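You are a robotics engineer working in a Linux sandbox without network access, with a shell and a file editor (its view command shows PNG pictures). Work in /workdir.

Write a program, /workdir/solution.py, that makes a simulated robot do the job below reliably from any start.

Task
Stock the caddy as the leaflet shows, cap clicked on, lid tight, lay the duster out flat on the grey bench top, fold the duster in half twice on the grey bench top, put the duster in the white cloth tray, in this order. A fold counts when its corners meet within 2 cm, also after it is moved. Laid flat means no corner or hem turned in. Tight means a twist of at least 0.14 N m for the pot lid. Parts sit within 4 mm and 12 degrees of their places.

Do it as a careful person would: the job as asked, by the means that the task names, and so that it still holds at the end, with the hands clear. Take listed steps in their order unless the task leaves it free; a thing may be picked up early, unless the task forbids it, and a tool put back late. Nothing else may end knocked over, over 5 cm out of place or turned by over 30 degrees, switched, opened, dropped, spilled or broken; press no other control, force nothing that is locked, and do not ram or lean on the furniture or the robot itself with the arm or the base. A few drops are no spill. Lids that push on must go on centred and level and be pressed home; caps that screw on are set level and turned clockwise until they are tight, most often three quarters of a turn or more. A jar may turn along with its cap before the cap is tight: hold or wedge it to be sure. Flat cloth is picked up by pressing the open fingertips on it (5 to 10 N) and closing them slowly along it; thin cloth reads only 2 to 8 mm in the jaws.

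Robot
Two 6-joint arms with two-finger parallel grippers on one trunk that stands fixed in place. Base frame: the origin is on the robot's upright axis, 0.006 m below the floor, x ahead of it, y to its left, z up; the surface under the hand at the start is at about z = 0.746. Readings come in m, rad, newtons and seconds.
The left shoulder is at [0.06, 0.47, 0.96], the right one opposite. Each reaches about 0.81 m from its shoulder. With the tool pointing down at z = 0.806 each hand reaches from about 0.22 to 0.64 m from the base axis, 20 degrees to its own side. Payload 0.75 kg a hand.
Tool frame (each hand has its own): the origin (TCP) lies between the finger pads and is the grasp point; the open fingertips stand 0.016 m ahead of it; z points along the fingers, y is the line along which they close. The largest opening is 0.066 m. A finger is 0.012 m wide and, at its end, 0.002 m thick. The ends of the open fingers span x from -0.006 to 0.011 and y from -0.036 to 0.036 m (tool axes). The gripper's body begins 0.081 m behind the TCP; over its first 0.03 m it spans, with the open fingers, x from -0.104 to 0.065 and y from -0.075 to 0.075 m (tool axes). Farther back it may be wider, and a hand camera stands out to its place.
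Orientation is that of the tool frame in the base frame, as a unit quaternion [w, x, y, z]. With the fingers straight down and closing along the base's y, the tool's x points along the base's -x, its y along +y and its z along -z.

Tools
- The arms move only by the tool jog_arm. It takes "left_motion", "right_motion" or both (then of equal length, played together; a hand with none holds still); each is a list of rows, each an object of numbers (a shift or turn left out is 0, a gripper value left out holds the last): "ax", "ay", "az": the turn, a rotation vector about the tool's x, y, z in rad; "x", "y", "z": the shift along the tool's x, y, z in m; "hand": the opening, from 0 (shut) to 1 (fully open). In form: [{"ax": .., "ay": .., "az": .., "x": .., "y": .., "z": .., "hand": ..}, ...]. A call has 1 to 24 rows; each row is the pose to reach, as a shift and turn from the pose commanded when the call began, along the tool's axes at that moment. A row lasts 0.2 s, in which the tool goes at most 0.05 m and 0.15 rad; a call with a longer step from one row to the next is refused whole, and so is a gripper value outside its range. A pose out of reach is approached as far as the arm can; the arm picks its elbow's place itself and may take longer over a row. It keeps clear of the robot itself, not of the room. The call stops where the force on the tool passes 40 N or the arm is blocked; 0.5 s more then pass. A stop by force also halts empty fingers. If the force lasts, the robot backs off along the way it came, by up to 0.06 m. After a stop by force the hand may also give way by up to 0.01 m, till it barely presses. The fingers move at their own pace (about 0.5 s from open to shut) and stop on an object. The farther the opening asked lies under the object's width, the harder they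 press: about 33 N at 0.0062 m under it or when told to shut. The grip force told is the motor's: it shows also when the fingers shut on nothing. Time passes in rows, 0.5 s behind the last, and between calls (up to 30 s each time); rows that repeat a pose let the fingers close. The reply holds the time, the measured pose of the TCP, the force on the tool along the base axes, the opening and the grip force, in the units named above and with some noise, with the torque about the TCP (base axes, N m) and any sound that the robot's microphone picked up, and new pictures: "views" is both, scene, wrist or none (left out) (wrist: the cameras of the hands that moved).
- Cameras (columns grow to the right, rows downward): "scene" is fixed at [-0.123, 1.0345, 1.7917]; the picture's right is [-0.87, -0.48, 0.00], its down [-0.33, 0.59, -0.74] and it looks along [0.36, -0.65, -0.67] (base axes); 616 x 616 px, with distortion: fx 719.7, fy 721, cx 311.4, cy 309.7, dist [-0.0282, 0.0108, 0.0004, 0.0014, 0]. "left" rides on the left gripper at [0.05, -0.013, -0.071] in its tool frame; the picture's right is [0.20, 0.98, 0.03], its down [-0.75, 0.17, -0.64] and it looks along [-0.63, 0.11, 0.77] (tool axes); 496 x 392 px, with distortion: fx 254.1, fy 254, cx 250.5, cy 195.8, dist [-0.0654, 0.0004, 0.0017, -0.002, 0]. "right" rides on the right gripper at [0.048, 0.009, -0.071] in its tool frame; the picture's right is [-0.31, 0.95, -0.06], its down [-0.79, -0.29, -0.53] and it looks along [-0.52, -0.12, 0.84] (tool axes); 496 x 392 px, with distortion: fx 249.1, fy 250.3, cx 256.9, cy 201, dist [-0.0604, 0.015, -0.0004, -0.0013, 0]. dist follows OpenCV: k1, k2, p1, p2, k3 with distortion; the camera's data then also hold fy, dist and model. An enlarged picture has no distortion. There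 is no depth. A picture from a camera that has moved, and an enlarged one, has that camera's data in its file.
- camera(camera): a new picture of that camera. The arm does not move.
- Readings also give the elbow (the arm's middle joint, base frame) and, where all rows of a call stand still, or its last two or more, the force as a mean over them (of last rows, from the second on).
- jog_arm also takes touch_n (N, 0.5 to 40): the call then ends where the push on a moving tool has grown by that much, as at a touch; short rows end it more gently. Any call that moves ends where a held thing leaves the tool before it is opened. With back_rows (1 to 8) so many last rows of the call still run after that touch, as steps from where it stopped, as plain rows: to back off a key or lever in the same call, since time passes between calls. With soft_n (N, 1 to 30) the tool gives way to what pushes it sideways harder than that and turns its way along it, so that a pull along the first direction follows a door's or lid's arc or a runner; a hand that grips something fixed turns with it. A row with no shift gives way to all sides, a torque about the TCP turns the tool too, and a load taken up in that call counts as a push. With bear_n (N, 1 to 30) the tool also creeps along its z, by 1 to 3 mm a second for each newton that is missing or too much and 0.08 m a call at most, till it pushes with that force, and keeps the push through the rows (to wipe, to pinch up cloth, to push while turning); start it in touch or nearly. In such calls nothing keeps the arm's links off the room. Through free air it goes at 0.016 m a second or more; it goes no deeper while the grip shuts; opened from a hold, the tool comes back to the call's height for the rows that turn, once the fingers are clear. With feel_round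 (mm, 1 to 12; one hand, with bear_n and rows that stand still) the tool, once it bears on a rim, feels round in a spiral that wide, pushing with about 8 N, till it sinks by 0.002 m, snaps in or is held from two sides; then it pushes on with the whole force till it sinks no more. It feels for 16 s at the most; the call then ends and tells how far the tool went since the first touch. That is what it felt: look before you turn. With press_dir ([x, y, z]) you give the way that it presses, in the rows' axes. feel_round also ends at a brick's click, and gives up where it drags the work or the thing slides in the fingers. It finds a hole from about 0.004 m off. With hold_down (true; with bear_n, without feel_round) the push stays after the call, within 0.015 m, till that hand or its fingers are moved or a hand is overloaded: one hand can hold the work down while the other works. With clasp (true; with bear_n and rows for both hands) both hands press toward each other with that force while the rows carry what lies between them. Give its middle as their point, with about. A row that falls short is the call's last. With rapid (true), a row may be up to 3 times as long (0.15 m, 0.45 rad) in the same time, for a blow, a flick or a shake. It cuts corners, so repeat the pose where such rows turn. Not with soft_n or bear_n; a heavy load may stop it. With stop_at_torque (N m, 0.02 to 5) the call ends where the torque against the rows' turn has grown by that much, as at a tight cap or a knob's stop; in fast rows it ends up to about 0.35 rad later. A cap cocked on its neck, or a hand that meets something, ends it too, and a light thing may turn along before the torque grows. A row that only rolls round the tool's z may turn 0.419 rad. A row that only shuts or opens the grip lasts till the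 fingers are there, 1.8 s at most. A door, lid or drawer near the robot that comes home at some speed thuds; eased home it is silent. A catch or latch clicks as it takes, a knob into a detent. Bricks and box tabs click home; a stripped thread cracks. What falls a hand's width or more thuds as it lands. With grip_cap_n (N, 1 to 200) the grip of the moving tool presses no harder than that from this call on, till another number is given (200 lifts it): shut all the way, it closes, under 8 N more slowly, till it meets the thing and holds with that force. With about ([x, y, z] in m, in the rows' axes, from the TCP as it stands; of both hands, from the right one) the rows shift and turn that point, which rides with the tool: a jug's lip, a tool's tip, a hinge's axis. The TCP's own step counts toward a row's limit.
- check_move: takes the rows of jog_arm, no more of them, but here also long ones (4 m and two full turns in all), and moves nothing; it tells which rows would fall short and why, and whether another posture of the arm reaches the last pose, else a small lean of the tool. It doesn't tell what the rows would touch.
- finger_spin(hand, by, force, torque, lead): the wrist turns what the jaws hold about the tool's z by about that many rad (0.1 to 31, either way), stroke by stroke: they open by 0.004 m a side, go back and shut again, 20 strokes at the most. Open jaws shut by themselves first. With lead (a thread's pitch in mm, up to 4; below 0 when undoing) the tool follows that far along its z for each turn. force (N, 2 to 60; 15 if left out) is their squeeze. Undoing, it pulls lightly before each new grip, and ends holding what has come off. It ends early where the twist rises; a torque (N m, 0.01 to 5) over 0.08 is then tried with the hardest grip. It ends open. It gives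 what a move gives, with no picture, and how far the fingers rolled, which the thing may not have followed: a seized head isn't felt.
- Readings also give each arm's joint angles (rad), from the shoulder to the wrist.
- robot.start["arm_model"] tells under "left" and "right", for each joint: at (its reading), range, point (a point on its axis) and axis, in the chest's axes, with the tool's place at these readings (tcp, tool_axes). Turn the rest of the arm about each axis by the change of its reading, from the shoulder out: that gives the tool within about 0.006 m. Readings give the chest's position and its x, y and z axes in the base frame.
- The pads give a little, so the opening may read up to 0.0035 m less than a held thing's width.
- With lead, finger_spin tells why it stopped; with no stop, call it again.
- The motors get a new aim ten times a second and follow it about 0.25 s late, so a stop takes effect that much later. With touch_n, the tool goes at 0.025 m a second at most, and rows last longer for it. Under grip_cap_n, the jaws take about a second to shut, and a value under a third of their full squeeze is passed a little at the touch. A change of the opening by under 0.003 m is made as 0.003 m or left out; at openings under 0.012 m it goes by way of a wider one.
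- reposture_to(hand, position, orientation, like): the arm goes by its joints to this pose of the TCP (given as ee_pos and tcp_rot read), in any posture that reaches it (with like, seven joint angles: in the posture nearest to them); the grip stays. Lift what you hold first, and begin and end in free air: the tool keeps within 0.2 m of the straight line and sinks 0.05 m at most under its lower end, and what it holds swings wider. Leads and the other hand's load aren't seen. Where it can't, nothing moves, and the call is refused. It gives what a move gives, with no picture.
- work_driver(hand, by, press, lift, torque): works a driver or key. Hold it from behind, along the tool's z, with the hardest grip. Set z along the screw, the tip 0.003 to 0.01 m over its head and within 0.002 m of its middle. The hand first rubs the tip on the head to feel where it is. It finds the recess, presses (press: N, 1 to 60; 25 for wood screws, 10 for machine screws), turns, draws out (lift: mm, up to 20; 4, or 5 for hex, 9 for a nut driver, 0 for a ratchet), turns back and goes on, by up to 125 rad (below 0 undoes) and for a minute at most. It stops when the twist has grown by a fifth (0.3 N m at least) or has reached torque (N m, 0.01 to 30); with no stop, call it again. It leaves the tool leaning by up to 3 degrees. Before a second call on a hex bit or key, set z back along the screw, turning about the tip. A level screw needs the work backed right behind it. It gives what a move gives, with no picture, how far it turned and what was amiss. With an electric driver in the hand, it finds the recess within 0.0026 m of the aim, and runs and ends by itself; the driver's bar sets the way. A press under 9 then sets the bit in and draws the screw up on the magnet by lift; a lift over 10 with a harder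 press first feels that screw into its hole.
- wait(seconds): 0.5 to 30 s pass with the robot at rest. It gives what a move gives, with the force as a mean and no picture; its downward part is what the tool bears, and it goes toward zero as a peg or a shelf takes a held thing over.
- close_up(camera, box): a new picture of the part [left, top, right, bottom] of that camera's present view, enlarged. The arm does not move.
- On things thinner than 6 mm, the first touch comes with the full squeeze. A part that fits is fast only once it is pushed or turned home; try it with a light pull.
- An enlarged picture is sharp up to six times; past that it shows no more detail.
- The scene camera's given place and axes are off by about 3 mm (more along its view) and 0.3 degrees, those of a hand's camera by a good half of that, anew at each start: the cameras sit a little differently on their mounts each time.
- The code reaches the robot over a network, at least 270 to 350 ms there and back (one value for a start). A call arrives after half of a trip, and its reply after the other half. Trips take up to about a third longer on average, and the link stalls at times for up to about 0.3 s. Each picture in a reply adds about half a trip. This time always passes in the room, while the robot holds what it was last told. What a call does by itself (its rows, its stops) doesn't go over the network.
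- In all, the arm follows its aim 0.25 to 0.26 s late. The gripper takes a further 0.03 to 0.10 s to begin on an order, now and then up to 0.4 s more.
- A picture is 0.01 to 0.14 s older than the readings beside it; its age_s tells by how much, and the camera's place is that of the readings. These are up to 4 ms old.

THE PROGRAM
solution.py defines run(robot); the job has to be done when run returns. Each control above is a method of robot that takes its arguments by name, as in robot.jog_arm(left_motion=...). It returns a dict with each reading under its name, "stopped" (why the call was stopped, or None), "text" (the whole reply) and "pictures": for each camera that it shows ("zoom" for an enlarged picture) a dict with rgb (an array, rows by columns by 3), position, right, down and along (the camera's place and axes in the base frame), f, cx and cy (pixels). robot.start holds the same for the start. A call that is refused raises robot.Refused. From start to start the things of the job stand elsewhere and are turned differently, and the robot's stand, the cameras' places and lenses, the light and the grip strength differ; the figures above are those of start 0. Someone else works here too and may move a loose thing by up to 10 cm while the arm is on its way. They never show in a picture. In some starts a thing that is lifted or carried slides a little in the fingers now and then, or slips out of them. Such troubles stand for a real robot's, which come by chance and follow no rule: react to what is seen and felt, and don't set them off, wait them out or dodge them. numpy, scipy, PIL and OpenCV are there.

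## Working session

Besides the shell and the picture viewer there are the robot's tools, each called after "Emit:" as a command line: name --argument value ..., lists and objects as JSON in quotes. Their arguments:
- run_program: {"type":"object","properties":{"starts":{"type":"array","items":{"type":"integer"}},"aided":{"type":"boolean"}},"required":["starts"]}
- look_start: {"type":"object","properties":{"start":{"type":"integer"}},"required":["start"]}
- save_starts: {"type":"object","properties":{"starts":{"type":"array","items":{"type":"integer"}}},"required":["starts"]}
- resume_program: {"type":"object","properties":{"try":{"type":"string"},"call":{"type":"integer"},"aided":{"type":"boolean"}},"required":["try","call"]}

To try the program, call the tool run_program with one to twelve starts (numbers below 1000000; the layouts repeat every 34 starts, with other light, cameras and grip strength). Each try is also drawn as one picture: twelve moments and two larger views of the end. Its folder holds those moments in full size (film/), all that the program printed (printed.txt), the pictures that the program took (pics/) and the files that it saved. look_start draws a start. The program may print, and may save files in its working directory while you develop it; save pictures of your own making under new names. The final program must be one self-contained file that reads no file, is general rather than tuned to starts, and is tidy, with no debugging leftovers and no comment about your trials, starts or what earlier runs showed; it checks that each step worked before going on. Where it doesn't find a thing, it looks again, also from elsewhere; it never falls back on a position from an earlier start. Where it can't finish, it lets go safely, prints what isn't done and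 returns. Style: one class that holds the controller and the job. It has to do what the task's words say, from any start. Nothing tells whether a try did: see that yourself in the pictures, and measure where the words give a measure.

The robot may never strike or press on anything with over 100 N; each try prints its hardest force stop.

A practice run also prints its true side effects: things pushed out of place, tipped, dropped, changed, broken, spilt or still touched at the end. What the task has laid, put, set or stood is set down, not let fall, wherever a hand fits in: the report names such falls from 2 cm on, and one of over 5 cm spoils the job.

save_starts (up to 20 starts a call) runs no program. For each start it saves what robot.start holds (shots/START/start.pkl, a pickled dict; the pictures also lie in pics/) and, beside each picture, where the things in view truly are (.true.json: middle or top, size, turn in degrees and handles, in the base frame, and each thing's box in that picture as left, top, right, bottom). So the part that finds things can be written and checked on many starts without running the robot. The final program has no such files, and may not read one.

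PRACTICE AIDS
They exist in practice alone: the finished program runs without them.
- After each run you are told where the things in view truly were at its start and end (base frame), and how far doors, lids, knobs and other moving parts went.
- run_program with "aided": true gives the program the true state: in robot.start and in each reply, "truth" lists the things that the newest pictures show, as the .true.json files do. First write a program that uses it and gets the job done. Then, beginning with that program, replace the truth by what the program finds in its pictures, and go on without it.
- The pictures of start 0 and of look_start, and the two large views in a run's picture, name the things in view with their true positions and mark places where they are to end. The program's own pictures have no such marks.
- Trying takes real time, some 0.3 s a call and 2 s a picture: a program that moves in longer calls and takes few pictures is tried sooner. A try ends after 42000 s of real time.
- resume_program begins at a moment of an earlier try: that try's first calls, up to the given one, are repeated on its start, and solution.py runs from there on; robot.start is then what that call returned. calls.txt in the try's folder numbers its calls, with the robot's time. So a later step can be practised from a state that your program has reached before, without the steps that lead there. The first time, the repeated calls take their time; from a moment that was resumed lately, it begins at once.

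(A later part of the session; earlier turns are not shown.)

```bash
cd /workdir && cat src/10_head.py src/90_job.py && cat tmp/y3.py tmp/y5.py && cat dev/harness.py
```

```text
"""Stock the mould care caddy, then spread, fold and put away the duster.

All lengths are in metres and all poses are 4 x 4 matrices.  The work frame is
the base frame as the scene camera sees it; both arms are calibrated into it by
looking at the caddy, whose shape is known.
"""
import functools
import itertools

import cv2
import numpy as np
from scipy import ndimage
from scipy.optimize import least_squares

EX, EY, UP = np.eye(3)
HANDS = ("left", "right")
OTHER = {"left": "right", "right": "left"}

# The arms.  The left one counts its three rolling joints the other way round.
SENSE = {"left": -1.0, "right": 1.0}
SHOULDER = {"left": np.array([0.06, 0.47, 0.96]), "right": np.array([0.06, -0.47, 0.96])}
UPPER_ARM, FOREARM, HAND_LENGTH, ELBOW_SET = 0.30586, 0.3, 0.19975, 0.19595
JOINTS = [0, 1, 3, 4, 5, 6]
JOINT_LOW = np.array([-2.2, -1.2, 0.5, -2.85, 0.22, -2.85])
JOINT_HIGH = np.array([2.2, 1.14, 2.72, 2.85, 2.0, 2.85])
JOINT_SPARE = np.array([0.5, 0.075, 0.15, 0.18, 0.15, 0.18])
FRICTION_LAG = np.array([0.0025, 0.012, 0.0075, 0.005, 0.004, 0.0035])
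GRAVITY_LAG = np.array([0.0, 0.01, 0.008, 0.0, 0.003, 0.0])
STIFFNESS = np.array([150.0, 265.0, 227.0, 78.0, 37.0, 10.0])
PLATFORM_EDGE, PLATFORM_TOP = 0.172, 0.885
OPENING = 0.066
TIP = 0.016
TIPS = np.array([0.003, 0.0, TIP])
PADS = np.array([0.003, 0.0, 0.01])

# The things.  Each has its origin in the middle of its foot and z along its axis.
BENCH_HEIGHT = 0.74
BENCH_SIZE = (1.18, 0.68)
TRAY_SIZE = (0.24, 0.19, 0.025)
DUSTER_SIZE = np.array([0.272, 0.354, 0.0])
TRAIL = 0.125
REST_SIZE = (0.08, 0.13, 0.012)
REST_PLATE, REST_RAIL, RAIL_AT = (0.08, 0.13, 0.004), (0.008, 0.13, 0.012), 0.028
LEAFLET_WIDTH = 0.42
LEAFLET_RISE = np.array([0.0, 0.146, 0.267])
CADDY_SIZE = (0.19, 0.096, 0.03)
BOXES = {"caddy": CADDY_SIZE, "tray": TRAY_SIZE, "rest": REST_SIZE, "duster": (0.19, 0.19, 0.055)}
HOLES = {"pot": (0.058, 0.018, 0.023), "oil": (-0.005, 0.018, 0.01485),
         "can": (-0.064, 0.018, 0.01835), "stone": (0.058, -0.031, 0.00935),
         "rod": (-0.005, -0.031, 0.00785), "brush": (-0.064, -0.031, 0.00835)}
RADIUS = {"can": 0.0175, "oil": 0.014, "pot": 0.022, "cap": 0.0175, "lid": 0.0235,
          "brush": 0.007, "rod": 0.006, "stone": 0.006}
HEIGHT = {"can": 0.101, "oil": 0.1, "pot": 0.052, "cap": 0.027, "lid": 0.0125,
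          "brush": 0.112, "rod": 0.11, "stone": 0.1}
GRIP_AT = {"can": 0.064, "oil": 0.046, "pot": 0.037, "cap": 0.014, "lid": 0.009,
           "brush": 0.072, "rod": 0.086, "stone": 0.078}
LOW_GRIP_AT = {"brush": 0.038, "rod": 0.048, "stone": 0.042}
# The parts in the leaflet's order: their hole, and the heights of their foot when it
# is home, when it meets the rim and when it is clear of what it goes into or onto.
SEATS = {"can": ("can", 0.007, 0.03, 0.03), "oil": ("oil", 0.007, 0.03, 0.03),
         "pot": ("pot", 0.007, 0.03, 0.03), "cap": ("can", 0.087, 0.094, 0.108),
         "lid": ("pot", 0.0535, 0.059, 0.059), "brush": ("brush", 0.007, 0.03, 0.03),
         "rod": ("rod", 0.007, 0.03, 0.03), "stone": ("stone", 0.007, 0.03, 0.03)}
STANDING = ("leaflet", "duster", "tray", "rest", "lid", "cap", "can", "oil", "pot")
LEANS = (0.0, 0.2, -0.2, 0.35, -0.4, 0.5, 0.65, 0.8, 0.95)
# Coloured bands: radius, from, to, colour, whether the lower and the upper face have it too.
BANDS = {"can": [(0.0176, 0.025, 0.074, "green", False, False), (0.005, 0.101, 0.101, "any", False, True)],
         "oil": [(0.014, 0.001, 0.058, "orange", True, True)],
         "pot": [(0.017, 0.052, 0.052, "yellow", False, True)],
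         "cap": [(0.0175, 0.0, 0.0265, "green", True, True)],
         "lid": [(0.0235, 0.0, 0.012, "red", True, True)]}
# The bars: number of sides, length of the sided part, its colour.
BARS = {"brush": (8, 0.08, "red"), "rod": (6, 0.11, "brass"), "stone": (4, 0.1, "slate")}
BRISTLES = [(0.0062, 0.086, 0.112, "brass", False, True)]
# Colours after white balance: hue and its tolerance in degrees, least saturation.
HUES = {"blue": (216, 26, 0.28), "green": (136, 32, 0.2), "red": (1, 22, 0.33),
        "orange": (28, 19, 0.38), "yellow": (42, 21, 0.3), "wood": (34, 24, 0.2), "brass": (42, 21, 0.56),
        "cloth": (38, 30, 0.3)}
LOOK_ALIKES = (("can", "cap"), ("oil", "pot", "rest", "rod"), ("pot", "duster"), ("lid", "brush"))


# ---------------------------------------------------------------- geometry

def unit(v):
    v = np.asarray(v, float)
    return v / (np.linalg.norm(v, axis=-1, keepdims=True) + 1e-12)


def length(v):
    return np.linalg.norm(v, axis=-1)


def flat(v):
    return np.asarray(v) * [1.0, 1.0, 0.0]


def bearing(v):
    return np.arctan2(v[1], v[0])


def heading(angle):
    return np.stack([np.cos(angle), np.sin(angle), np.zeros_like(angle, float)], -1)


def wrap(angle):
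    return (angle + np.pi) % (2 * np.pi) - np.pi


def ramp(value, start, end):
    return np.clip((value - start) / (end - start), 0.0, 1.0)


def turn(vector):
    return cv2.Rodrigues(np.array(vector, float))[0]


def turn_vector(rotation):
    axis = (rotation - rotation.T)[[2, 0, 1], [1, 2, 0]] / 2
    cosine = (np.trace(rotation) - 1) / 2
    if cosine < -0.9:
        return cv2.Rodrigues(np.array(rotation))[0].ravel()
    return unit(axis) * np.arctan2(length(axis), cosine) if length(axis) > 1e-4 else axis


def about_z(angle):
    c, s = np.cos(angle), np.sin(angle)
    return np.array([[c, -s, 0.0], [s, c, 0.0], [0.0, 0.0, 1.0]])


def about_y(angle):
    c, s = np.cos(angle), np.sin(angle)
    return np.array([[c, 0.0, s], [0.0, 1.0, 0.0], [-s, 0.0, c]])


def swing(start, end):
    """The shortest rotation that takes one direction to another."""
    axis = np.cross(unit(start), unit(end))
    return turn(unit(axis) * np.arctan2(length(axis), unit(start) @ unit(end)))


def pose(rotation, place):
    result = np.eye(4)
    result[:3, :3], result[:3, 3] = rotation, place
    return result


def inverse(frame):
    return pose(frame[:3, :3].T, -frame[:3, 3] @ frame[:3, :3])


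def carry(frame, points):
    return np.asarray(points) @ frame[:3, :3].T + frame[:3, 3]


def shifted(frame, by):
    return pose(frame[:3, :3], frame[:3, 3] + by)


def hinge(rotation, pivot):
    return pose(rotation, pivot - rotation @ pivot)


def nudge(six):
    return pose(turn(six[:3]), six[3:6])


def six_of(frame):
    return np.r_[turn_vector(frame[:3, :3]), frame[:3, 3]]


def between(start, end, part):
    return start @ nudge(part * six_of(inverse(start) @ end))


def pointing_down(yaw, lean=0.0, toward=None):
    """A tool orientation: the camera faces along yaw, the fingers lean toward a bearing."""
    side = np.cross(heading(yaw if toward is None else toward), UP)
    return turn(lean * side) @ about_z(yaw) @ np.diag([-1.0, 1.0, -1.0])


def box_corners(size):
    """The corners of a box that stands on the origin, the upper four first, clockwise."""
    signs = [(1, 1), (1, -1), (-1, -1), (-1, 1)]
    return np.array([[x / 2, y / 2, z] for z in (1, 0) for x, y in signs]) * size


def segment_gap(points, start, end):
    along = end - start
    part = np.clip(((points - start) * along).sum(-1) / ((along ** 2).sum(-1) + 1e-12), 0, 1)
    return length(points - start - part[..., None] * along)


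def arm_frames(hand, q):
    """The elbow's place and the tool's pose at these joint angles."""
    sense = SENSE[hand]
    waist = about_z(sense * q[0])
    forearm = waist @ about_y(q[1] + q[2])
    tool = forearm @ about_z(sense * q[3]) @ about_y(q[4]) @ about_z(sense * q[5])
    elbow = SHOULDER[hand] + UPPER_ARM * waist @ about_y(q[1] + ELBOW_SET)[:, 2]
    return elbow, pose(tool, elbow + FOREARM * forearm[:, 2] + HAND_LENGTH * tool[:, 2])


def forward(hand, q):
    return arm_frames(hand, q)[1]


def backward(hand, tool):
    """Joint angles for a tool pose, elbow up; out of reach the arm comes out straight."""
    sense = SENSE[hand]
    wrist = tool[:3, 3] - HAND_LENGTH * tool[:3, 2] - SHOULDER[hand]
    cosine = (wrist @ wrist - UPPER_ARM ** 2 - FOREARM ** 2) / (2 * UPPER_ARM * FOREARM)
    bend = np.arccos(min(max(cosine, -1.0), 1.0))
    rise = (np.arctan2(np.hypot(wrist[0], wrist[1]), wrist[2])
            - np.arctan2(FOREARM * np.sin(bend), UPPER_ARM + FOREARM * np.cos(bend)))
    rest = (about_z(bearing(wrist)) @ about_y(rise + bend)).T @ tool[:3, :3]
    return np.array([sense * bearing(wrist), rise - ELBOW_SET, bend + ELBOW_SET,
                     sense * bearing(rest[:, 2]), np.arccos(min(max(rest[2, 2], -1.0), 1.0)),
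                     sense * np.arctan2(rest[2, 1], -rest[2, 0])])


def joint_rates(hand, q, point=(0.0, 0.0, 0.0)):
    """How the tool turns, and a point that rides with it moves, with each joint."""
    here = forward(hand, q)
    moved = [forward(hand, q + 1e-5 * step) for step in np.eye(6)]
    return np.array([np.r_[turn_vector(tool[:3, :3] @ here[:3, :3].T), carry(tool, point) - carry(here, point)]
                     for tool in moved]).T / 1e-5


def joint_room(q):
    """How far a posture stays inside the range that the arm works well in."""
    return min((q - JOINT_LOW).min(), (JOINT_HIGH - q).min())


@functools.lru_cache(maxsize=None)
def hand_points(width):
    """Points on the hand's surface, in tool axes, at this opening."""
    sections = np.array([(-0.06, -0.026, 0.027, 0.007, 0.028), (-0.04, -0.026, 0.027, 0.007, 0.026),
                         (-0.02, -0.017, 0.016, 0.004, 0.019), (-0.003, -0.009, 0.012, 0.0, 0.01),
                         (0.007, -0.005, 0.01, 0.0, 0.005), (TIP, 0.0, 0.007, 0.0, 0.002)])
    half = []
    for z in np.arange(TIP, -0.06, -0.0065):
        back, front, inner, outer = (np.interp(z, sections[:, 0], column) for column in sections.T[1:])
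        half += [(x, width / 2 + outer, z) for x in np.linspace(back, front, int((front - back) / 0.008) + 2)]
        half += [(x, width / 2 + y, z) for x in (back, front) for y in (inner, (inner + outer) / 2)]
    half += itertools.product((-0.022, 0.0, 0.022), (0.0, 0.025, 0.05, 0.076), (-0.073, -0.098))
    half += itertools.product((0.045, 0.064), (0.0, 0.027), (-0.072, -0.09))
    half += [(x, y, z) for y in (0.0, 0.025) for x, z in
             [(-0.04, -0.086), (-0.07, -0.112), (-0.09, -0.103), (-0.106, -0.096), (-0.116, -0.118),
              (-0.075, -0.137), (-0.035, -0.17), (0.03, -0.17)]]
    return np.vstack([half, np.array(half) * [1, -1, 1]])


def grip_of(along, lean, ahead=0.0):
    """The pose in the tool's frame of a thing that is held so far from its foot, at this lean."""
    rotation = about_y(lean) @ np.diag([-1.0, 1.0, -1.0])
    return pose(rotation, PADS + ahead * UP - along * rotation[:, 2])


def body_points(name):
    """Points on the surface of a round thing."""
    ring = RADIUS[name] * heading(np.arange(8) * np.pi / 4)
    return np.vstack([ring + part * HEIGHT[name] * UP for part in (0.0, 0.25, 0.5, 0.75, 1.0)])


def distance_to(name, frame, points):
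    """How far points are from a thing; below zero inside it."""
    x, y, z = carry(inverse(frame), points).T
    if name in RADIUS:
        radius = RADIUS[name] + 0.001 * (name in BARS)
        if name == "oil":
            radius = np.interp(z, (0.06, 0.072, 0.081, 0.084), (radius, 0.009, 0.009, 0.005))
        gaps = [np.hypot(x, y) - radius, z - HEIGHT[name], -z]
    elif name == "leaflet":
        slope = unit(LEAFLET_RISE)
        gaps = [np.abs(x) - LEAFLET_WIDTH / 2, z * slope[1] - y * slope[2] - 0.005, z - LEAFLET_RISE[2]]
    else:
        size = BOXES[name]
        gaps = [np.abs(x) - size[0] / 2, np.abs(y) - size[1] / 2, z - size[2]]
        if name == "rest":
            gaps[2] = np.clip(np.abs(np.abs(x) - RAIL_AT) - REST_RAIL[0] / 2, gaps[2], z - REST_PLATE[2])
    return np.linalg.norm(np.maximum(gaps, 0), axis=0) + np.minimum(np.max(gaps, 0), 0)

    # ------------------------------------------------------------ the job

    def recover(self):
        """After a mishap: note what the hands have lost, and raise them."""
        self.call("wait", seconds=1.0)
        laden = {hand: self.tips(hand) for hand in HANDS if self.site is not None and self.holds_cloth(hand)}
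        if laden:
            self.sweep([{hand: shifted(tips, min(0.0, self.level + 0.03 - tips[2, 3]) * UP) for hand, tips in laden.items()}])
        for hand in HANDS:
            if self.held[hand] and not self.holds(hand, self.held[hand][0]):
                self.lost[self.held[hand][0]] = flat(self.load_pose(hand)[:3, 3]) + self.level * UP
                self.held[hand] = None
            if not self.held[hand]:
                self.set_jaws(hand, self.width(hand) + 0.012)
            tool = self.tool(hand)
            tips = carry(tool, TIPS)
            if tips[2] < self.level + 0.15:
                self.slide(hand, self.within_reach(hand, tool[:3, :3], flat(tips) + (self.level + 0.17) * UP))
        if "caddy" in self.lost:
            self.refind_caddy()
            del self.lost["caddy"]

    def achieve(self, step, *arguments, tries=8):
        """Do a step, again if something goes wrong."""
        for self.mishaps in range(tries):
            try:
                if self.mishaps:
                    self.recover()
                return step(*arguments)
            except (RuntimeError, self.robot.Refused) as error:
                self.note('FAILED', step.__name__, arguments, error)  #D
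                trouble = error
        raise RuntimeError(trouble)

    def prepare(self):
        """Find the things and calibrate the arms."""
        self.find_caddy()
        self.find_bench()
        self.survey(STANDING, self.bench[:3, 3], 1)
        for hand in (OTHER[self.stocker], self.stocker):
            self.travel(OTHER[hand], self.resting_posture(OTHER[hand], away_from=self.caddy_corners() + 0.2 * UP))
            if not self.calibrate(hand):
                raise RuntimeError(f"the {hand} hand's camera doesn't see the caddy")
        if self.refind_caddy() > 0.004:
            raise RuntimeError("the caddy was moved")
        missing = [name for name in STANDING if name not in self.place]
        if missing:
            self.survey(missing, self.place["caddy"][:3, 3] / 2 + self.bench[:3, 3] / 2 - 0.1 * EX, 8)

    def locate(self, name):
        """Find a thing whose place is not known."""
        near = self.lost.get(name, self.bench[:3, 3])
        if name in BARS:
            if name not in self.lost and "rest" not in self.place:
                self.locate("rest")
            near = self.lost.pop(name, None)
            self.find_bars([bar for bar in BARS if bar not in self.seated],
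                           self.place["rest"][:3, 3] if near is None else near)
        else:
            self.survey([name], near)
        if name not in self.place:
            raise RuntimeError(f"the {name} was not found")

    def stock(self, name):
        hand, helper = self.stocker, OTHER[self.stocker]
        for _ in range(8):
            if name in self.seated:
                return self.check_seat(hand, name)
            if self.held[hand]:
                self.fit_in(hand)
            elif self.held[helper]:
                (self.hand_over if name in BARS else self.put_aside)(helper)
            elif name in self.place:
                (self.fetch_bar if name in BARS else self.fetch)(name)
            else:
                self.locate(name)
        raise RuntimeError(f"the {name} is not in its place")
def experiment(j):
    if not j.seated:
        j.achieve(j.prepare,tries=3);j.mark('cal')
        for n in SEATS:
            j.achieve(j.stock,n,tries=6)
            if n=='lid': j.achieve(j.tighten_lid,tries=2);j.mark('tight')
        j.park(j.caddy_corners());j.mark('stocked')
    j.achieve(j.find_tray,tries=2);j.achieve(j.clear_site,tries=2);j.mark('site')
    j.achieve(j.spread_duster,tries=3);j.mark('flat')
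    j.achieve(j.fold_lengthwise,tries=2);j.mark('fold1');j.achieve(j.fold_across,tries=2);j.mark('fold2');j.achieve(j.put_away,tries=2);j.mark('end')
STATE='/workdir/runs/034_start17/state_390_seen.pkl'
def experiment(j):
    if not j.seated:
        j.achieve(j.prepare,tries=3);j.mark('cal')
        for n in SEATS:
            j.achieve(j.stock,n,tries=6)
            if n=='lid': j.achieve(j.tighten_lid,tries=2);j.mark('tight')
        j.park(j.caddy_corners());j.mark('stocked')
    j.achieve(j.find_tray,tries=2);j.achieve(j.clear_site,tries=2);j.mark('site')
    j.achieve(j.spread_duster,tries=3);j.mark('flat')
    j.achieve(j.fold_lengthwise,tries=2);j.mark('fold1');j.achieve(j.fold_across,tries=2);j.mark('fold2');j.achieve(j.put_away,tries=2);j.mark('end')
import pickle, time, os, traceback
np.set_printoptions(suppress=True, linewidth=220, precision=2)
TRUE = dict(caddy='care caddy', can='spray can', pot='grease pot', oil='oil bottle', brush='wire brush', rod='brass rod', stone='polishing stone', cap='can cap', lid='pot lid', duster='duster', tray='white cloth tray', rest='tool rest', bench='grey bench top', leaflet='leaflet')
class Dev(Job):
    def __init__(self, robot, state=None):
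        self.log = []; self.n = 0; self.truth = {t['name']: t for t in robot.start.get('truth', [])}; self.t0 = time.time()
        if state is None: Job.__init__(self, robot)
        else:
            self.__dict__.update(pickle.load(open(state, 'rb'))); self.robot = robot; self.now.update(robot.start); self.__dict__.setdefault('going', {h: np.zeros(6) for h in HANDS}); self.__dict__.setdefault('lost', {}); self.stocker = 'left'; self.__dict__.setdefault('mishaps', 0); self.__dict__.setdefault('lid_turn', 0); self.__dict__.setdefault('caddy_home', self.place['caddy']); self.grey = {(c, z): self.grey.get((c, z), self.grey.get(c)).copy() for c in self.wide for z in (False, True)}
    def call(self, control, **k):
        t = time.time(); aim = {h: self.aim[h].copy() for h in HANDS}
        r = Job.call(self, control, **k); self.n += 1
        self.truth.update({t['name']: t for t in r.get('truth', [])})
        e = dict(n=self.n, control=control, args=k, reply={a: b for a, b in r.items() if a != 'pictures'}, real=time.time() - t, aim=aim, tool={h: self.tool(h) for h in HANDS}, q=dict(self.q))
        if 'camera' in k: e['frame'] = self.camera_frame(k['camera']); e['grey'] = self.grey[k['camera'], control == 'close_up'].copy()
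        self.log.append(e)
        extra = [l for l in r['text'].split('\n') if not l.startswith(('time', 'left_', 'right_', 'chest', 'left joints', 'right joints', 'stops so far', 'stopped in')) and 'stops so far' not in l and 'of its own' not in l and l.strip() not in ('', 'taken')]
        if extra or r['stopped']: self.note('   >>', control, r['stopped'], '|', ' / '.join(extra))
        return r
    def note(self, *a):
        with open('notes.txt', 'a') as f: print(f"[{self.n} {self.now.get('time')}]", *[round(float(x), 4) if isinstance(x, (float, np.floating)) else x for x in a], file=f)
    def mark(self, name):
        d = {k: v for k, v in self.__dict__.items() if k not in ('robot', 'log', 't0')}; d['now'] = {k: v for k, v in self.now.items() if k != 'pictures'}
        pickle.dump(d, open(f'state_{self.n}_{name}.pkl', 'wb')); self.note('MARK', name, 'real', round(time.time() - self.t0), 'cpu', round(time.process_time()))
    def true(self, name):
        t = self.truth.get(TRUE[name]) or self.truth.get('cloth tray' if name == 'tray' else '')
        return t
    def adopt_truth(self, names=('can','pot','oil','cap','lid','tray','rest','leaflet')):
        c = self.true('caddy'); self.off = self.place['caddy'][:3, 3] - (np.array(c['centre']) - [0, 0, .015])
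        for n in names:
            t = self.truth.get('cloth tray') if n == 'tray' else self.true(n)
            if t is None: continue
            p = np.array(t['centre']) + self.off; p[2] = self.level; R = about_z(np.radians(t.get('yaw', 0)))
            if n == 'leaflet': p = p - R @ [0, .085, 0]
            self.place[n] = pose(R, p)
    def to_true(self):
        c = self.caddy0; return pose(about_z(np.radians(c[0]['yaw'])), np.array(c[0]['centre']) - [0, 0, .015]) @ inverse(c[1])
    def miss(self, name, frame):
        if not hasattr(self, 'caddy0'): self.caddy0 = (self.true('caddy'), self.place['caddy'])
        t = self.truth.get('cloth tray') if name == 'tray' else self.true(name)
        if not t or not self.caddy0[0]: return ''
        c = np.array(t['centre']); mine = carry(self.to_true(), self.extent(name, frame).mean(0))
        return 'vs truth', ((mine - c) * 1000).round(1).tolist(), t.get('yaw'), t.get('tilt')
    def draw(self, view, outline, frame, tag):
        im = (view['image'] * 150).clip(0, 255).astype(np.uint8)[..., ::-1].copy()
        for o, f in zip(*((outline, frame) if isinstance(outline, list) else ([outline], [frame]))):
            for e in o(carry(inverse(f), view['eye'])):
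                for p in project(view, carry(f, e[0])): cv2.circle(im, tuple(int(v) for v in np.clip(p, -9, 9999) + .5), 1, (255, 0, 255), -1)
        cv2.imwrite(f'fit_{self.n:03d}_{len(os.listdir(".")):03d}_{tag}.jpg', im)
    def cloth_note(self, view, rim, tag='cloth'):
        d = self.true('duster'); c = np.r_[(rim.min(0) + rim.max(0))[:2] / 2, self.level]; H = .26; cell = .0013
        g = level_grid(c, H, cell)[::-1, ::-1].transpose(1, 0, 2); im = (sample(view['image'], project(view, g)) * 150).clip(0, 255).astype(np.uint8)[..., ::-1].copy()
        P = lambda p: (int((H - p[1] + c[1]) / cell + .5), int((H - p[0] + c[0]) / cell + .5))
        for p in rim[::4]: im[min(P(p)[1], len(im) - 1), min(P(p)[0], len(im) - 1)] = (255, 0, 255)
        for t, b, a, s in rim_corners(rim): cv2.putText(im, f'{s:.1f}', P(t - .012 * (a + b)), 0, .35, (255, 255, 255))
        box = rim_box(rim); own = []
        if d:
            own = carry(inverse(self.to_true()), np.array(d['own_corners']))
            for i, p in enumerate(own): cv2.circle(im, P(p), 2, (255, 0, 0), -1); cv2.putText(im, str(i), P(p), 0, .4, (255, 0, 0))
            own = ((own - self.level * UP) * 1000).round().astype(int).tolist()
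        cv2.putText(im, f'{os.getcwd()[-11:]} {self.n} {d and d.get("lies_open")}', (3, 14), 0, .45, (255, 255, 255))
        cv2.imwrite(f'fit_{self.n:03d}_{tag}.jpg', im)
        self.note(tag, 'area', round(ring_area(rim) / .0972, 3), 'sides', (length(np.roll(box, -1, 0) - box) * 1000).round(), 'dent', round(1000 * length(even_ring(box)[:, None] - rim).min(1).max()), '|', d and (d.get('lies_open'), round(1000 * (d['top_z'] - self.caddy0[0]['centre'][2] + .015))), own, d and {k: v for k, v in d.items() if k not in ('name', 'centre', 'corners', 'own_corners', 'top_z', 'lies_open', 'box')} or '')
    def own(self):
        d = self.true('duster')
        return d and ((carry(inverse(self.to_true()), np.array(d['own_corners'])) - self.level * UP) * 1000).round().astype(int).tolist()
    def done(self): pickle.dump(self.log, open('log.pkl', 'wb'))
def find_state(robot):
    import glob
    if not robot.start.get('time'): return None
    best = []
    for f in glob.glob('/workdir/runs/*/state_*.pkl'):
        if not any(k in f for k in globals().get('MARKS', ('stocked',))): continue
        now = pickle.load(open(f, 'rb'))['now']
        best.append((abs(now['time'] - robot.start['time']) * .002 + sum(length(np.array(now[h + '_ee_pos']) - robot.start[h + '_ee_pos']) for h in HANDS), -os.path.getmtime(f), f))
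    open('notes.txt', 'a').write(f'STATE {min(best)}\n')
    return min(best)[2]
def run(robot):
    job = Dev(robot, globals().get('STATE') or find_state(robot))
    try: experiment(job)
    except Exception: job.note(traceback.format_exc()); print(traceback.format_exc()[-600:])
    finally: job.done()
def next_variant():
    L = open('/workdir/tmp/queue.txt').read().strip().split('\n'); open('/workdir/tmp/queue.txt', 'w').write('\n'.join(L[1:] + L[:1]))
    open('notes.txt', 'a').write('VARIANT ' + L[0] + '\n'); return eval('dict(' + L[0] + ')')
```

```bash
cd /workdir && cat src/30_control.py src/35_plan.py
```

```text
class Job:
    """The controller of both arms and the job that they do."""

    def __init__(self, robot):
        self.robot = robot
        self.now = dict(robot.start)
        pictures = robot.start["pictures"]
        self.wide = dict(pictures)
        self.grey = {kind: np.full(3, 155.0) for kind in itertools.product(pictures, (False, True))}
        self.scene_frame = camera_pose(pictures["scene"])
        self.q = {hand: self.read_joints(hand) for hand in HANDS}
        self.aim = {hand: self.q[hand] - GRAVITY_LAG for hand in HANDS}
        self.going = {hand: np.zeros(6) for hand in HANDS}
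        self.sag = {hand: GRAVITY_LAG for hand in HANDS}
        self.stand = {hand: np.eye(4) for hand in HANDS}
        self.zero = {hand: np.zeros(6) for hand in HANDS}
        self.mount = {hand: inverse(self.tool(hand)) @ camera_pose(pictures[hand]) for hand in HANDS}
        self.told_mount = dict(self.mount)
        self.level = BENCH_HEIGHT
        self.bench = None
        self.place = {}
        self.seated = []
        self.held = {hand: None for hand in HANDS}
        self.lost = {}
        self.mishaps = 0
        self.lid_turn = 0.0
        self.stocker = "left"
        self.site = None
        self.crease = None

    # ------------------------------------------------------------ readings

    def call(self, control, **arguments):
        reply = getattr(self.robot, control)(**arguments)
        self.now.update(reply)
        for hand in HANDS:
            if hand + "_ee_pos" in reply:
                self.q[hand] = self.read_joints(hand)
        return reply

    def read_joints(self, hand):
        """The joint readings, sharpened by the tool's position, which is told more finely."""
        q = np.array(self.now[hand + "_joint angles"])[JOINTS]
        rates = joint_rates(hand, q)[3:]
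        miss = np.array(self.now[hand + "_ee_pos"]) - forward(hand, q)[:3, 3]
        return q + rates.T @ np.linalg.solve(rates @ rates.T + 0.1 * np.eye(3), miss)

    @staticmethod
    def sharpen(hand, q, tool):
        """The joint readings near q that give this reading of the tool's pose."""
        weights = np.repeat([0.3, 1.0], 3)
        here = inverse(forward(hand, q))
        rates = np.array([six_of(here @ forward(hand, q + 1e-5 * step)) for step in np.eye(6)]) * weights / 1e-5
        return q + np.linalg.solve(rates @ rates.T + 1e-4 * np.eye(6), rates @ (six_of(here @ tool) * weights))

    def tool(self, hand, q=None):
        """Where the tool truly is, now or at these joint readings."""
        return self.stand[hand] @ forward(hand, (self.q[hand] if q is None else q) + self.zero[hand])

    def posture(self, hand, tool):
        """The joint readings at which the tool truly has this pose."""
        return backward(hand, inverse(self.stand[hand]) @ tool) - self.zero[hand]

    def width(self, hand):
        return self.now[hand + "_grip_width"]

    def force(self, hand):
        return np.array(self.now[hand + "_wrist_force"])

    # ------------------------------------------------------------ motion

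    def lead(self, hand, path):
        """Aims that run ahead of a joint path by what gravity and friction will hold each joint back."""
        anchor, aims = self.q[hand], []
        for q in path:
            moved = ((q - anchor) * self.going[hand] > 0) | (np.abs(q - anchor) > 0.35 * FRICTION_LAG)
            self.going[hand] = np.where(moved, np.sign(q - anchor), self.going[hand])
            anchor = np.where(moved, q, anchor)
            aims.append(q - self.sag[hand] + self.going[hand] * FRICTION_LAG)
        return np.array(aims)

    def strain(self, hand, q, force):
        """How far the aims must lie beyond a posture for the fingers to push straight down."""
        return -force * joint_rates(hand, q + self.zero[hand], PADS)[5] / STIFFNESS

    def play(self, aims, widths=None, **options):
        """Send joint aims for one or both arms as rows; gives the last reply."""
        aims = {hand: np.clip(path, JOINT_LOW - JOINT_SPARE, JOINT_HIGH + JOINT_SPARE) for hand, path in aims.items()}
        count = max(len(path) for path in aims.values())
        frames = {hand: [forward(hand, q) for q in [self.aim[hand], *path] + [path[-1]] * (count - len(path))]
                  for hand, path in aims.items()}
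        rows = {hand: [] for hand in aims}
        for i in range(count):
            steps = [six_of(inverse(path[i]) @ path[i + 1]) for path in frames.values()]
            pieces = int(max(max(length(step[:3]) / 0.148, length(step[3:]) / 0.049) for step in steps)) + 1
            for hand, path in frames.items():
                opening = (widths or {}).get(hand)
                opening = opening if opening is None else np.broadcast_to(opening, count)[i]
                rows[hand] += [(between(path[i], path[i + 1], (k + 1) / pieces), opening) for k in range(pieces)]
        origin = {hand: path[0] for hand, path in frames.items()}
        total = len(next(iter(rows.values())))
        for chunk in np.array_split(np.arange(total), -(-total // 24)):
            motions = {}
            for hand in aims:
                motions[hand + "_motion"] = [self.row(inverse(origin[hand]) @ rows[hand][i][0], rows[hand][i][1])
                                             for i in chunk]
                origin[hand] = rows[hand][chunk[-1]][0]
            reply = self.call("jog_arm", **motions, **options)
            reply["whole"] = not reply["stopped"] and "out of reach" not in reply["text"]
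            if not reply["whole"]:
                break
        for hand, path in aims.items():
            self.aim[hand] = np.array(path[-1])
            if not reply["whole"]:
                self.aim[hand], self.sag[hand], self.going[hand] = self.q[hand], GRAVITY_LAG, np.zeros(6)
        return reply

    @staticmethod
    def row(step, opening=None):
        row = dict(zip(("ax", "ay", "az", "x", "y", "z"), map(float, six_of(step))))
        if opening is not None:
            row["hand"] = float(np.clip(opening / OPENING, 0, 1))
        return row

    def follow(self, paths, widths=None, touching=False):
        """Move one or both arms along joint paths; in free air, learn how far they sag."""
        if any(q[1] > JOINT_HIGH[1] + 0.1 or q[2] < JOINT_LOW[2] - 0.2 for path in paths.values() for q in path):
            raise RuntimeError("a way leads out of reach")
        reply = self.play({hand: self.lead(hand, path) for hand, path in paths.items()}, widths)
        if reply["stopped"]:
            raise RuntimeError(reply["stopped"])
        if reply["whole"] and not touching:
            for hand in paths:
                sag = self.q[hand] - self.aim[hand] + self.going[hand] * FRICTION_LAG
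                self.sag[hand] = sag - 0.5 * np.clip(sag - self.sag[hand], -0.005, 0.005)
                if (np.abs(sag - GRAVITY_LAG) > 0.025 + 2 * GRAVITY_LAG).any():
                    self.note('RESYNC', hand, sag * 1000)  #D
                    self.aim[hand], self.sag[hand] = self.aim[hand] + sag - GRAVITY_LAG, GRAVITY_LAG

    @staticmethod
    def eased(rows):
        """The parts of a way that its rows reach, with a soft start and end."""
        steps = np.r_[0.5, np.ones(max(0, int(np.ceil(rows - 1.25)))), 0.55, 0.2]
        return np.cumsum(steps) / steps.sum()

    def joint_path(self, hand, start, end, step=0.045):
        frames = [forward(hand, q) for q in np.linspace(start, end, 7)]
        moves = np.array([six_of(inverse(a) @ b) for a, b in zip(frames, frames[1:])])
        rows = max(6 * length(moves[:, :3]).max() / 0.14, 6 * length(moves[:, 3:]).max() / step,
                   np.abs(end - start).max() / 0.25)
        return [start + part * (end - start) for part in self.eased(rows)]

    def straight_path(self, hand, start, end, step=0.02):
        move = six_of(inverse(start) @ end)
        rows = max(length(move[:3]) / 0.12, length(move[3:]) / step)
        return [self.posture(hand, between(start, end, part)) for part in self.eased(rows)]

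    def slide(self, hand, goal, step=0.02, width=None, touching=False):
        self.follow({hand: self.straight_path(hand, self.tool(hand), goal, step)}, {hand: width}, touching)

    def approach(self, hand, goal, gaps, way=-UP):
        """Near a pose by stages, so that the arm learns its lag without turning back."""
        for gap in gaps:
            self.slide(hand, shifted(goal, -gap * way), 0.012)
            miss = goal[:3, 3] - gap * way - self.tool(hand)[:3, 3]
            if length(miss) > 0.018 or (miss @ way > 0.005 and -self.force(hand) @ way > 8):
                raise RuntimeError("something is in the hand's way")

    def set_jaws(self, hand, width):
        return self.play({hand: [self.aim[hand]]}, {hand: width})

    def stir(self, hand, radius):
        """Swing the fingertips once round by the wrist alone."""
        tool = forward(hand, self.aim[hand])
        wrist = carry(tool, -HAND_LENGTH * UP)
        swings = radius / (HAND_LENGTH + 0.03) * heading(np.arange(10) * 0.7 + 900 * radius)
        self.play({hand: [backward(hand, hinge(turn(way), wrist) @ tool) for way in swings] + [self.aim[hand]]})

    def push(self, hand, force):
        """Push straight down for a moment; gives what was heard."""
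        aim, strain = self.aim[hand], self.strain(hand, self.q[hand], force)
        parts = np.r_[np.linspace(0, 1, int(force / 3) + 2)[1:], 1, 1, 0.5, 0]
        return self.play({hand: aim + np.outer(parts, strain)})["text"]


    # ------------------------------------------------------------ keeping clear

    def clearance(self, hand, q, width=OPENING, skip=(), load=None):
        """How near an arm and its load come to the robot's platform, the bench and the things on it."""
        tool = self.tool(hand, q)
        points = carry(tool, hand_points(width))
        told = np.vstack([points, carry(forward(hand, q), hand_points(width))])
        platform = np.maximum(told[:, 0] - PLATFORM_EDGE, told[:, 2] - PLATFORM_TOP).min()
        load = load or self.held[hand]
        if load:
            points = np.vstack([points, carry(tool @ load[1], body_points(load[0]))])
            skip = (*skip, load[0])
        forearm = self.arm_spine(hand, q)[8:14]
        girth = np.r_[np.zeros(len(points)), np.full(len(forearm), 0.04)]
        points = np.vstack([points, forearm[:, :3]])
        gaps = [distance_to(name, frame, points) for name, frame in self.place.items() if name not in skip]
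        if "bench" not in skip:
            gaps.append(points[:, 2] - self.level)
        return min((np.min(gaps, 0) - girth).min(), platform)

    def arm_gap(self, postures):
        left, right = (self.arm_spine(hand, postures[hand]) for hand in HANDS)
        return (length(left[:, None, :3] - right[:, :3]) - left[:, 3:] - right[:, 3]).min()

    def route(self, hand, goal):
        """A joint path to a posture: straight if that is clear, else by way of raised ones."""
        start = self.q[hand]
        wanted = min(0.04, 0.8 * self.clearance(hand, start), 0.8 * self.clearance(hand, goal))

        def raised(q, height, drawn):
            tool = self.tool(hand, q)
            back = unit(flat(SHOULDER[hand] - tool[:3, 3])) * drawn
            lifted = shifted(tool, max(0.0, self.level + height - tool[2, 3]) * UP + back)
            return np.clip(self.posture(hand, lifted), JOINT_LOW, JOINT_HIGH)

        detours = [[]] + [[raised(start, height, 0.0), raised((start + goal) / 2, height, drawn),
                           raised(goal, height, 0.0)] for drawn in (0.0, 0.12) for height in (0.2, 0.28, 0.36)]
        options = []
        for detour in detours:
            stops = [start, *detour, goal]
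            path = [q for a, b in zip(stops, stops[1:]) if np.abs(a - b).max() > 0.003
                    for q in self.joint_path(hand, a, b)] or [goal]
            options.append((min(self.clearance(hand, q) for q in path), path))
            if options[-1][0] >= wanted:
                break
        return max(options, key=lambda option: option[0])[1]

    def make_room(self, hand, postures, watch=None):
        """Take the other arm away if it is near these postures or hides the points to watch."""
        other = OTHER[hand]
        near = min(self.arm_gap({hand: q, other: self.q[other]}) for q in postures) < 0.04
        if near or (watch is not None and self.hidden(other, self.q[other], watch) > 0):
            spines = np.vstack([self.arm_spine(hand, q)[:, :3] for q in postures])
            self.follow({other: self.route(other, self.resting_posture(other, watch, spines))})

    def travel(self, hand, goal, width=None):
        path = self.route(hand, goal)
        self.make_room(hand, path)
        self.follow({hand: path}, {hand: width})

    def park(self, points, right=None):
        """Take both arms out of the scene camera's way to some points; the right one may be told where to."""
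        goals = {hand: self.resting_posture(hand, points) for hand in HANDS}
        if right is not None and not self.hidden("right", right, points):
            goals["right"] = right
        paths = {hand: self.route(hand, q) for hand, q in goals.items() if np.abs(q - self.q[hand]).max() > 0.05}
        if paths:
            self.follow(paths, {hand: OPENING for hand in paths if not self.held[hand]})

    def within_reach(self, hand, rotation, tips, level_jaws=False):
        """The pose with the fingertips at a place, leaned outward as far as the arm needs it."""
        tool = pose(rotation, tips - rotation @ TIPS)
        axis = np.cross(unit(flat(tips - SHOULDER[hand])), UP)
        if level_jaws:
            axis = rotation[:, 1] * np.sign(rotation[:, 1] @ axis)

        def strained(lean):
            q = self.posture(hand, hinge(turn(axis * lean), tips) @ tool)
            return q[1] > JOINT_HIGH[1] - 0.02 or q[2] < 0.68 or q[4] > 1.85

        lean = 0.0
        if strained(lean):
            for step in 0.6 * 0.5 ** np.arange(9):
                lean += step * strained(lean + step)
        return hinge(turn(axis * lean), tips) @ tool
```

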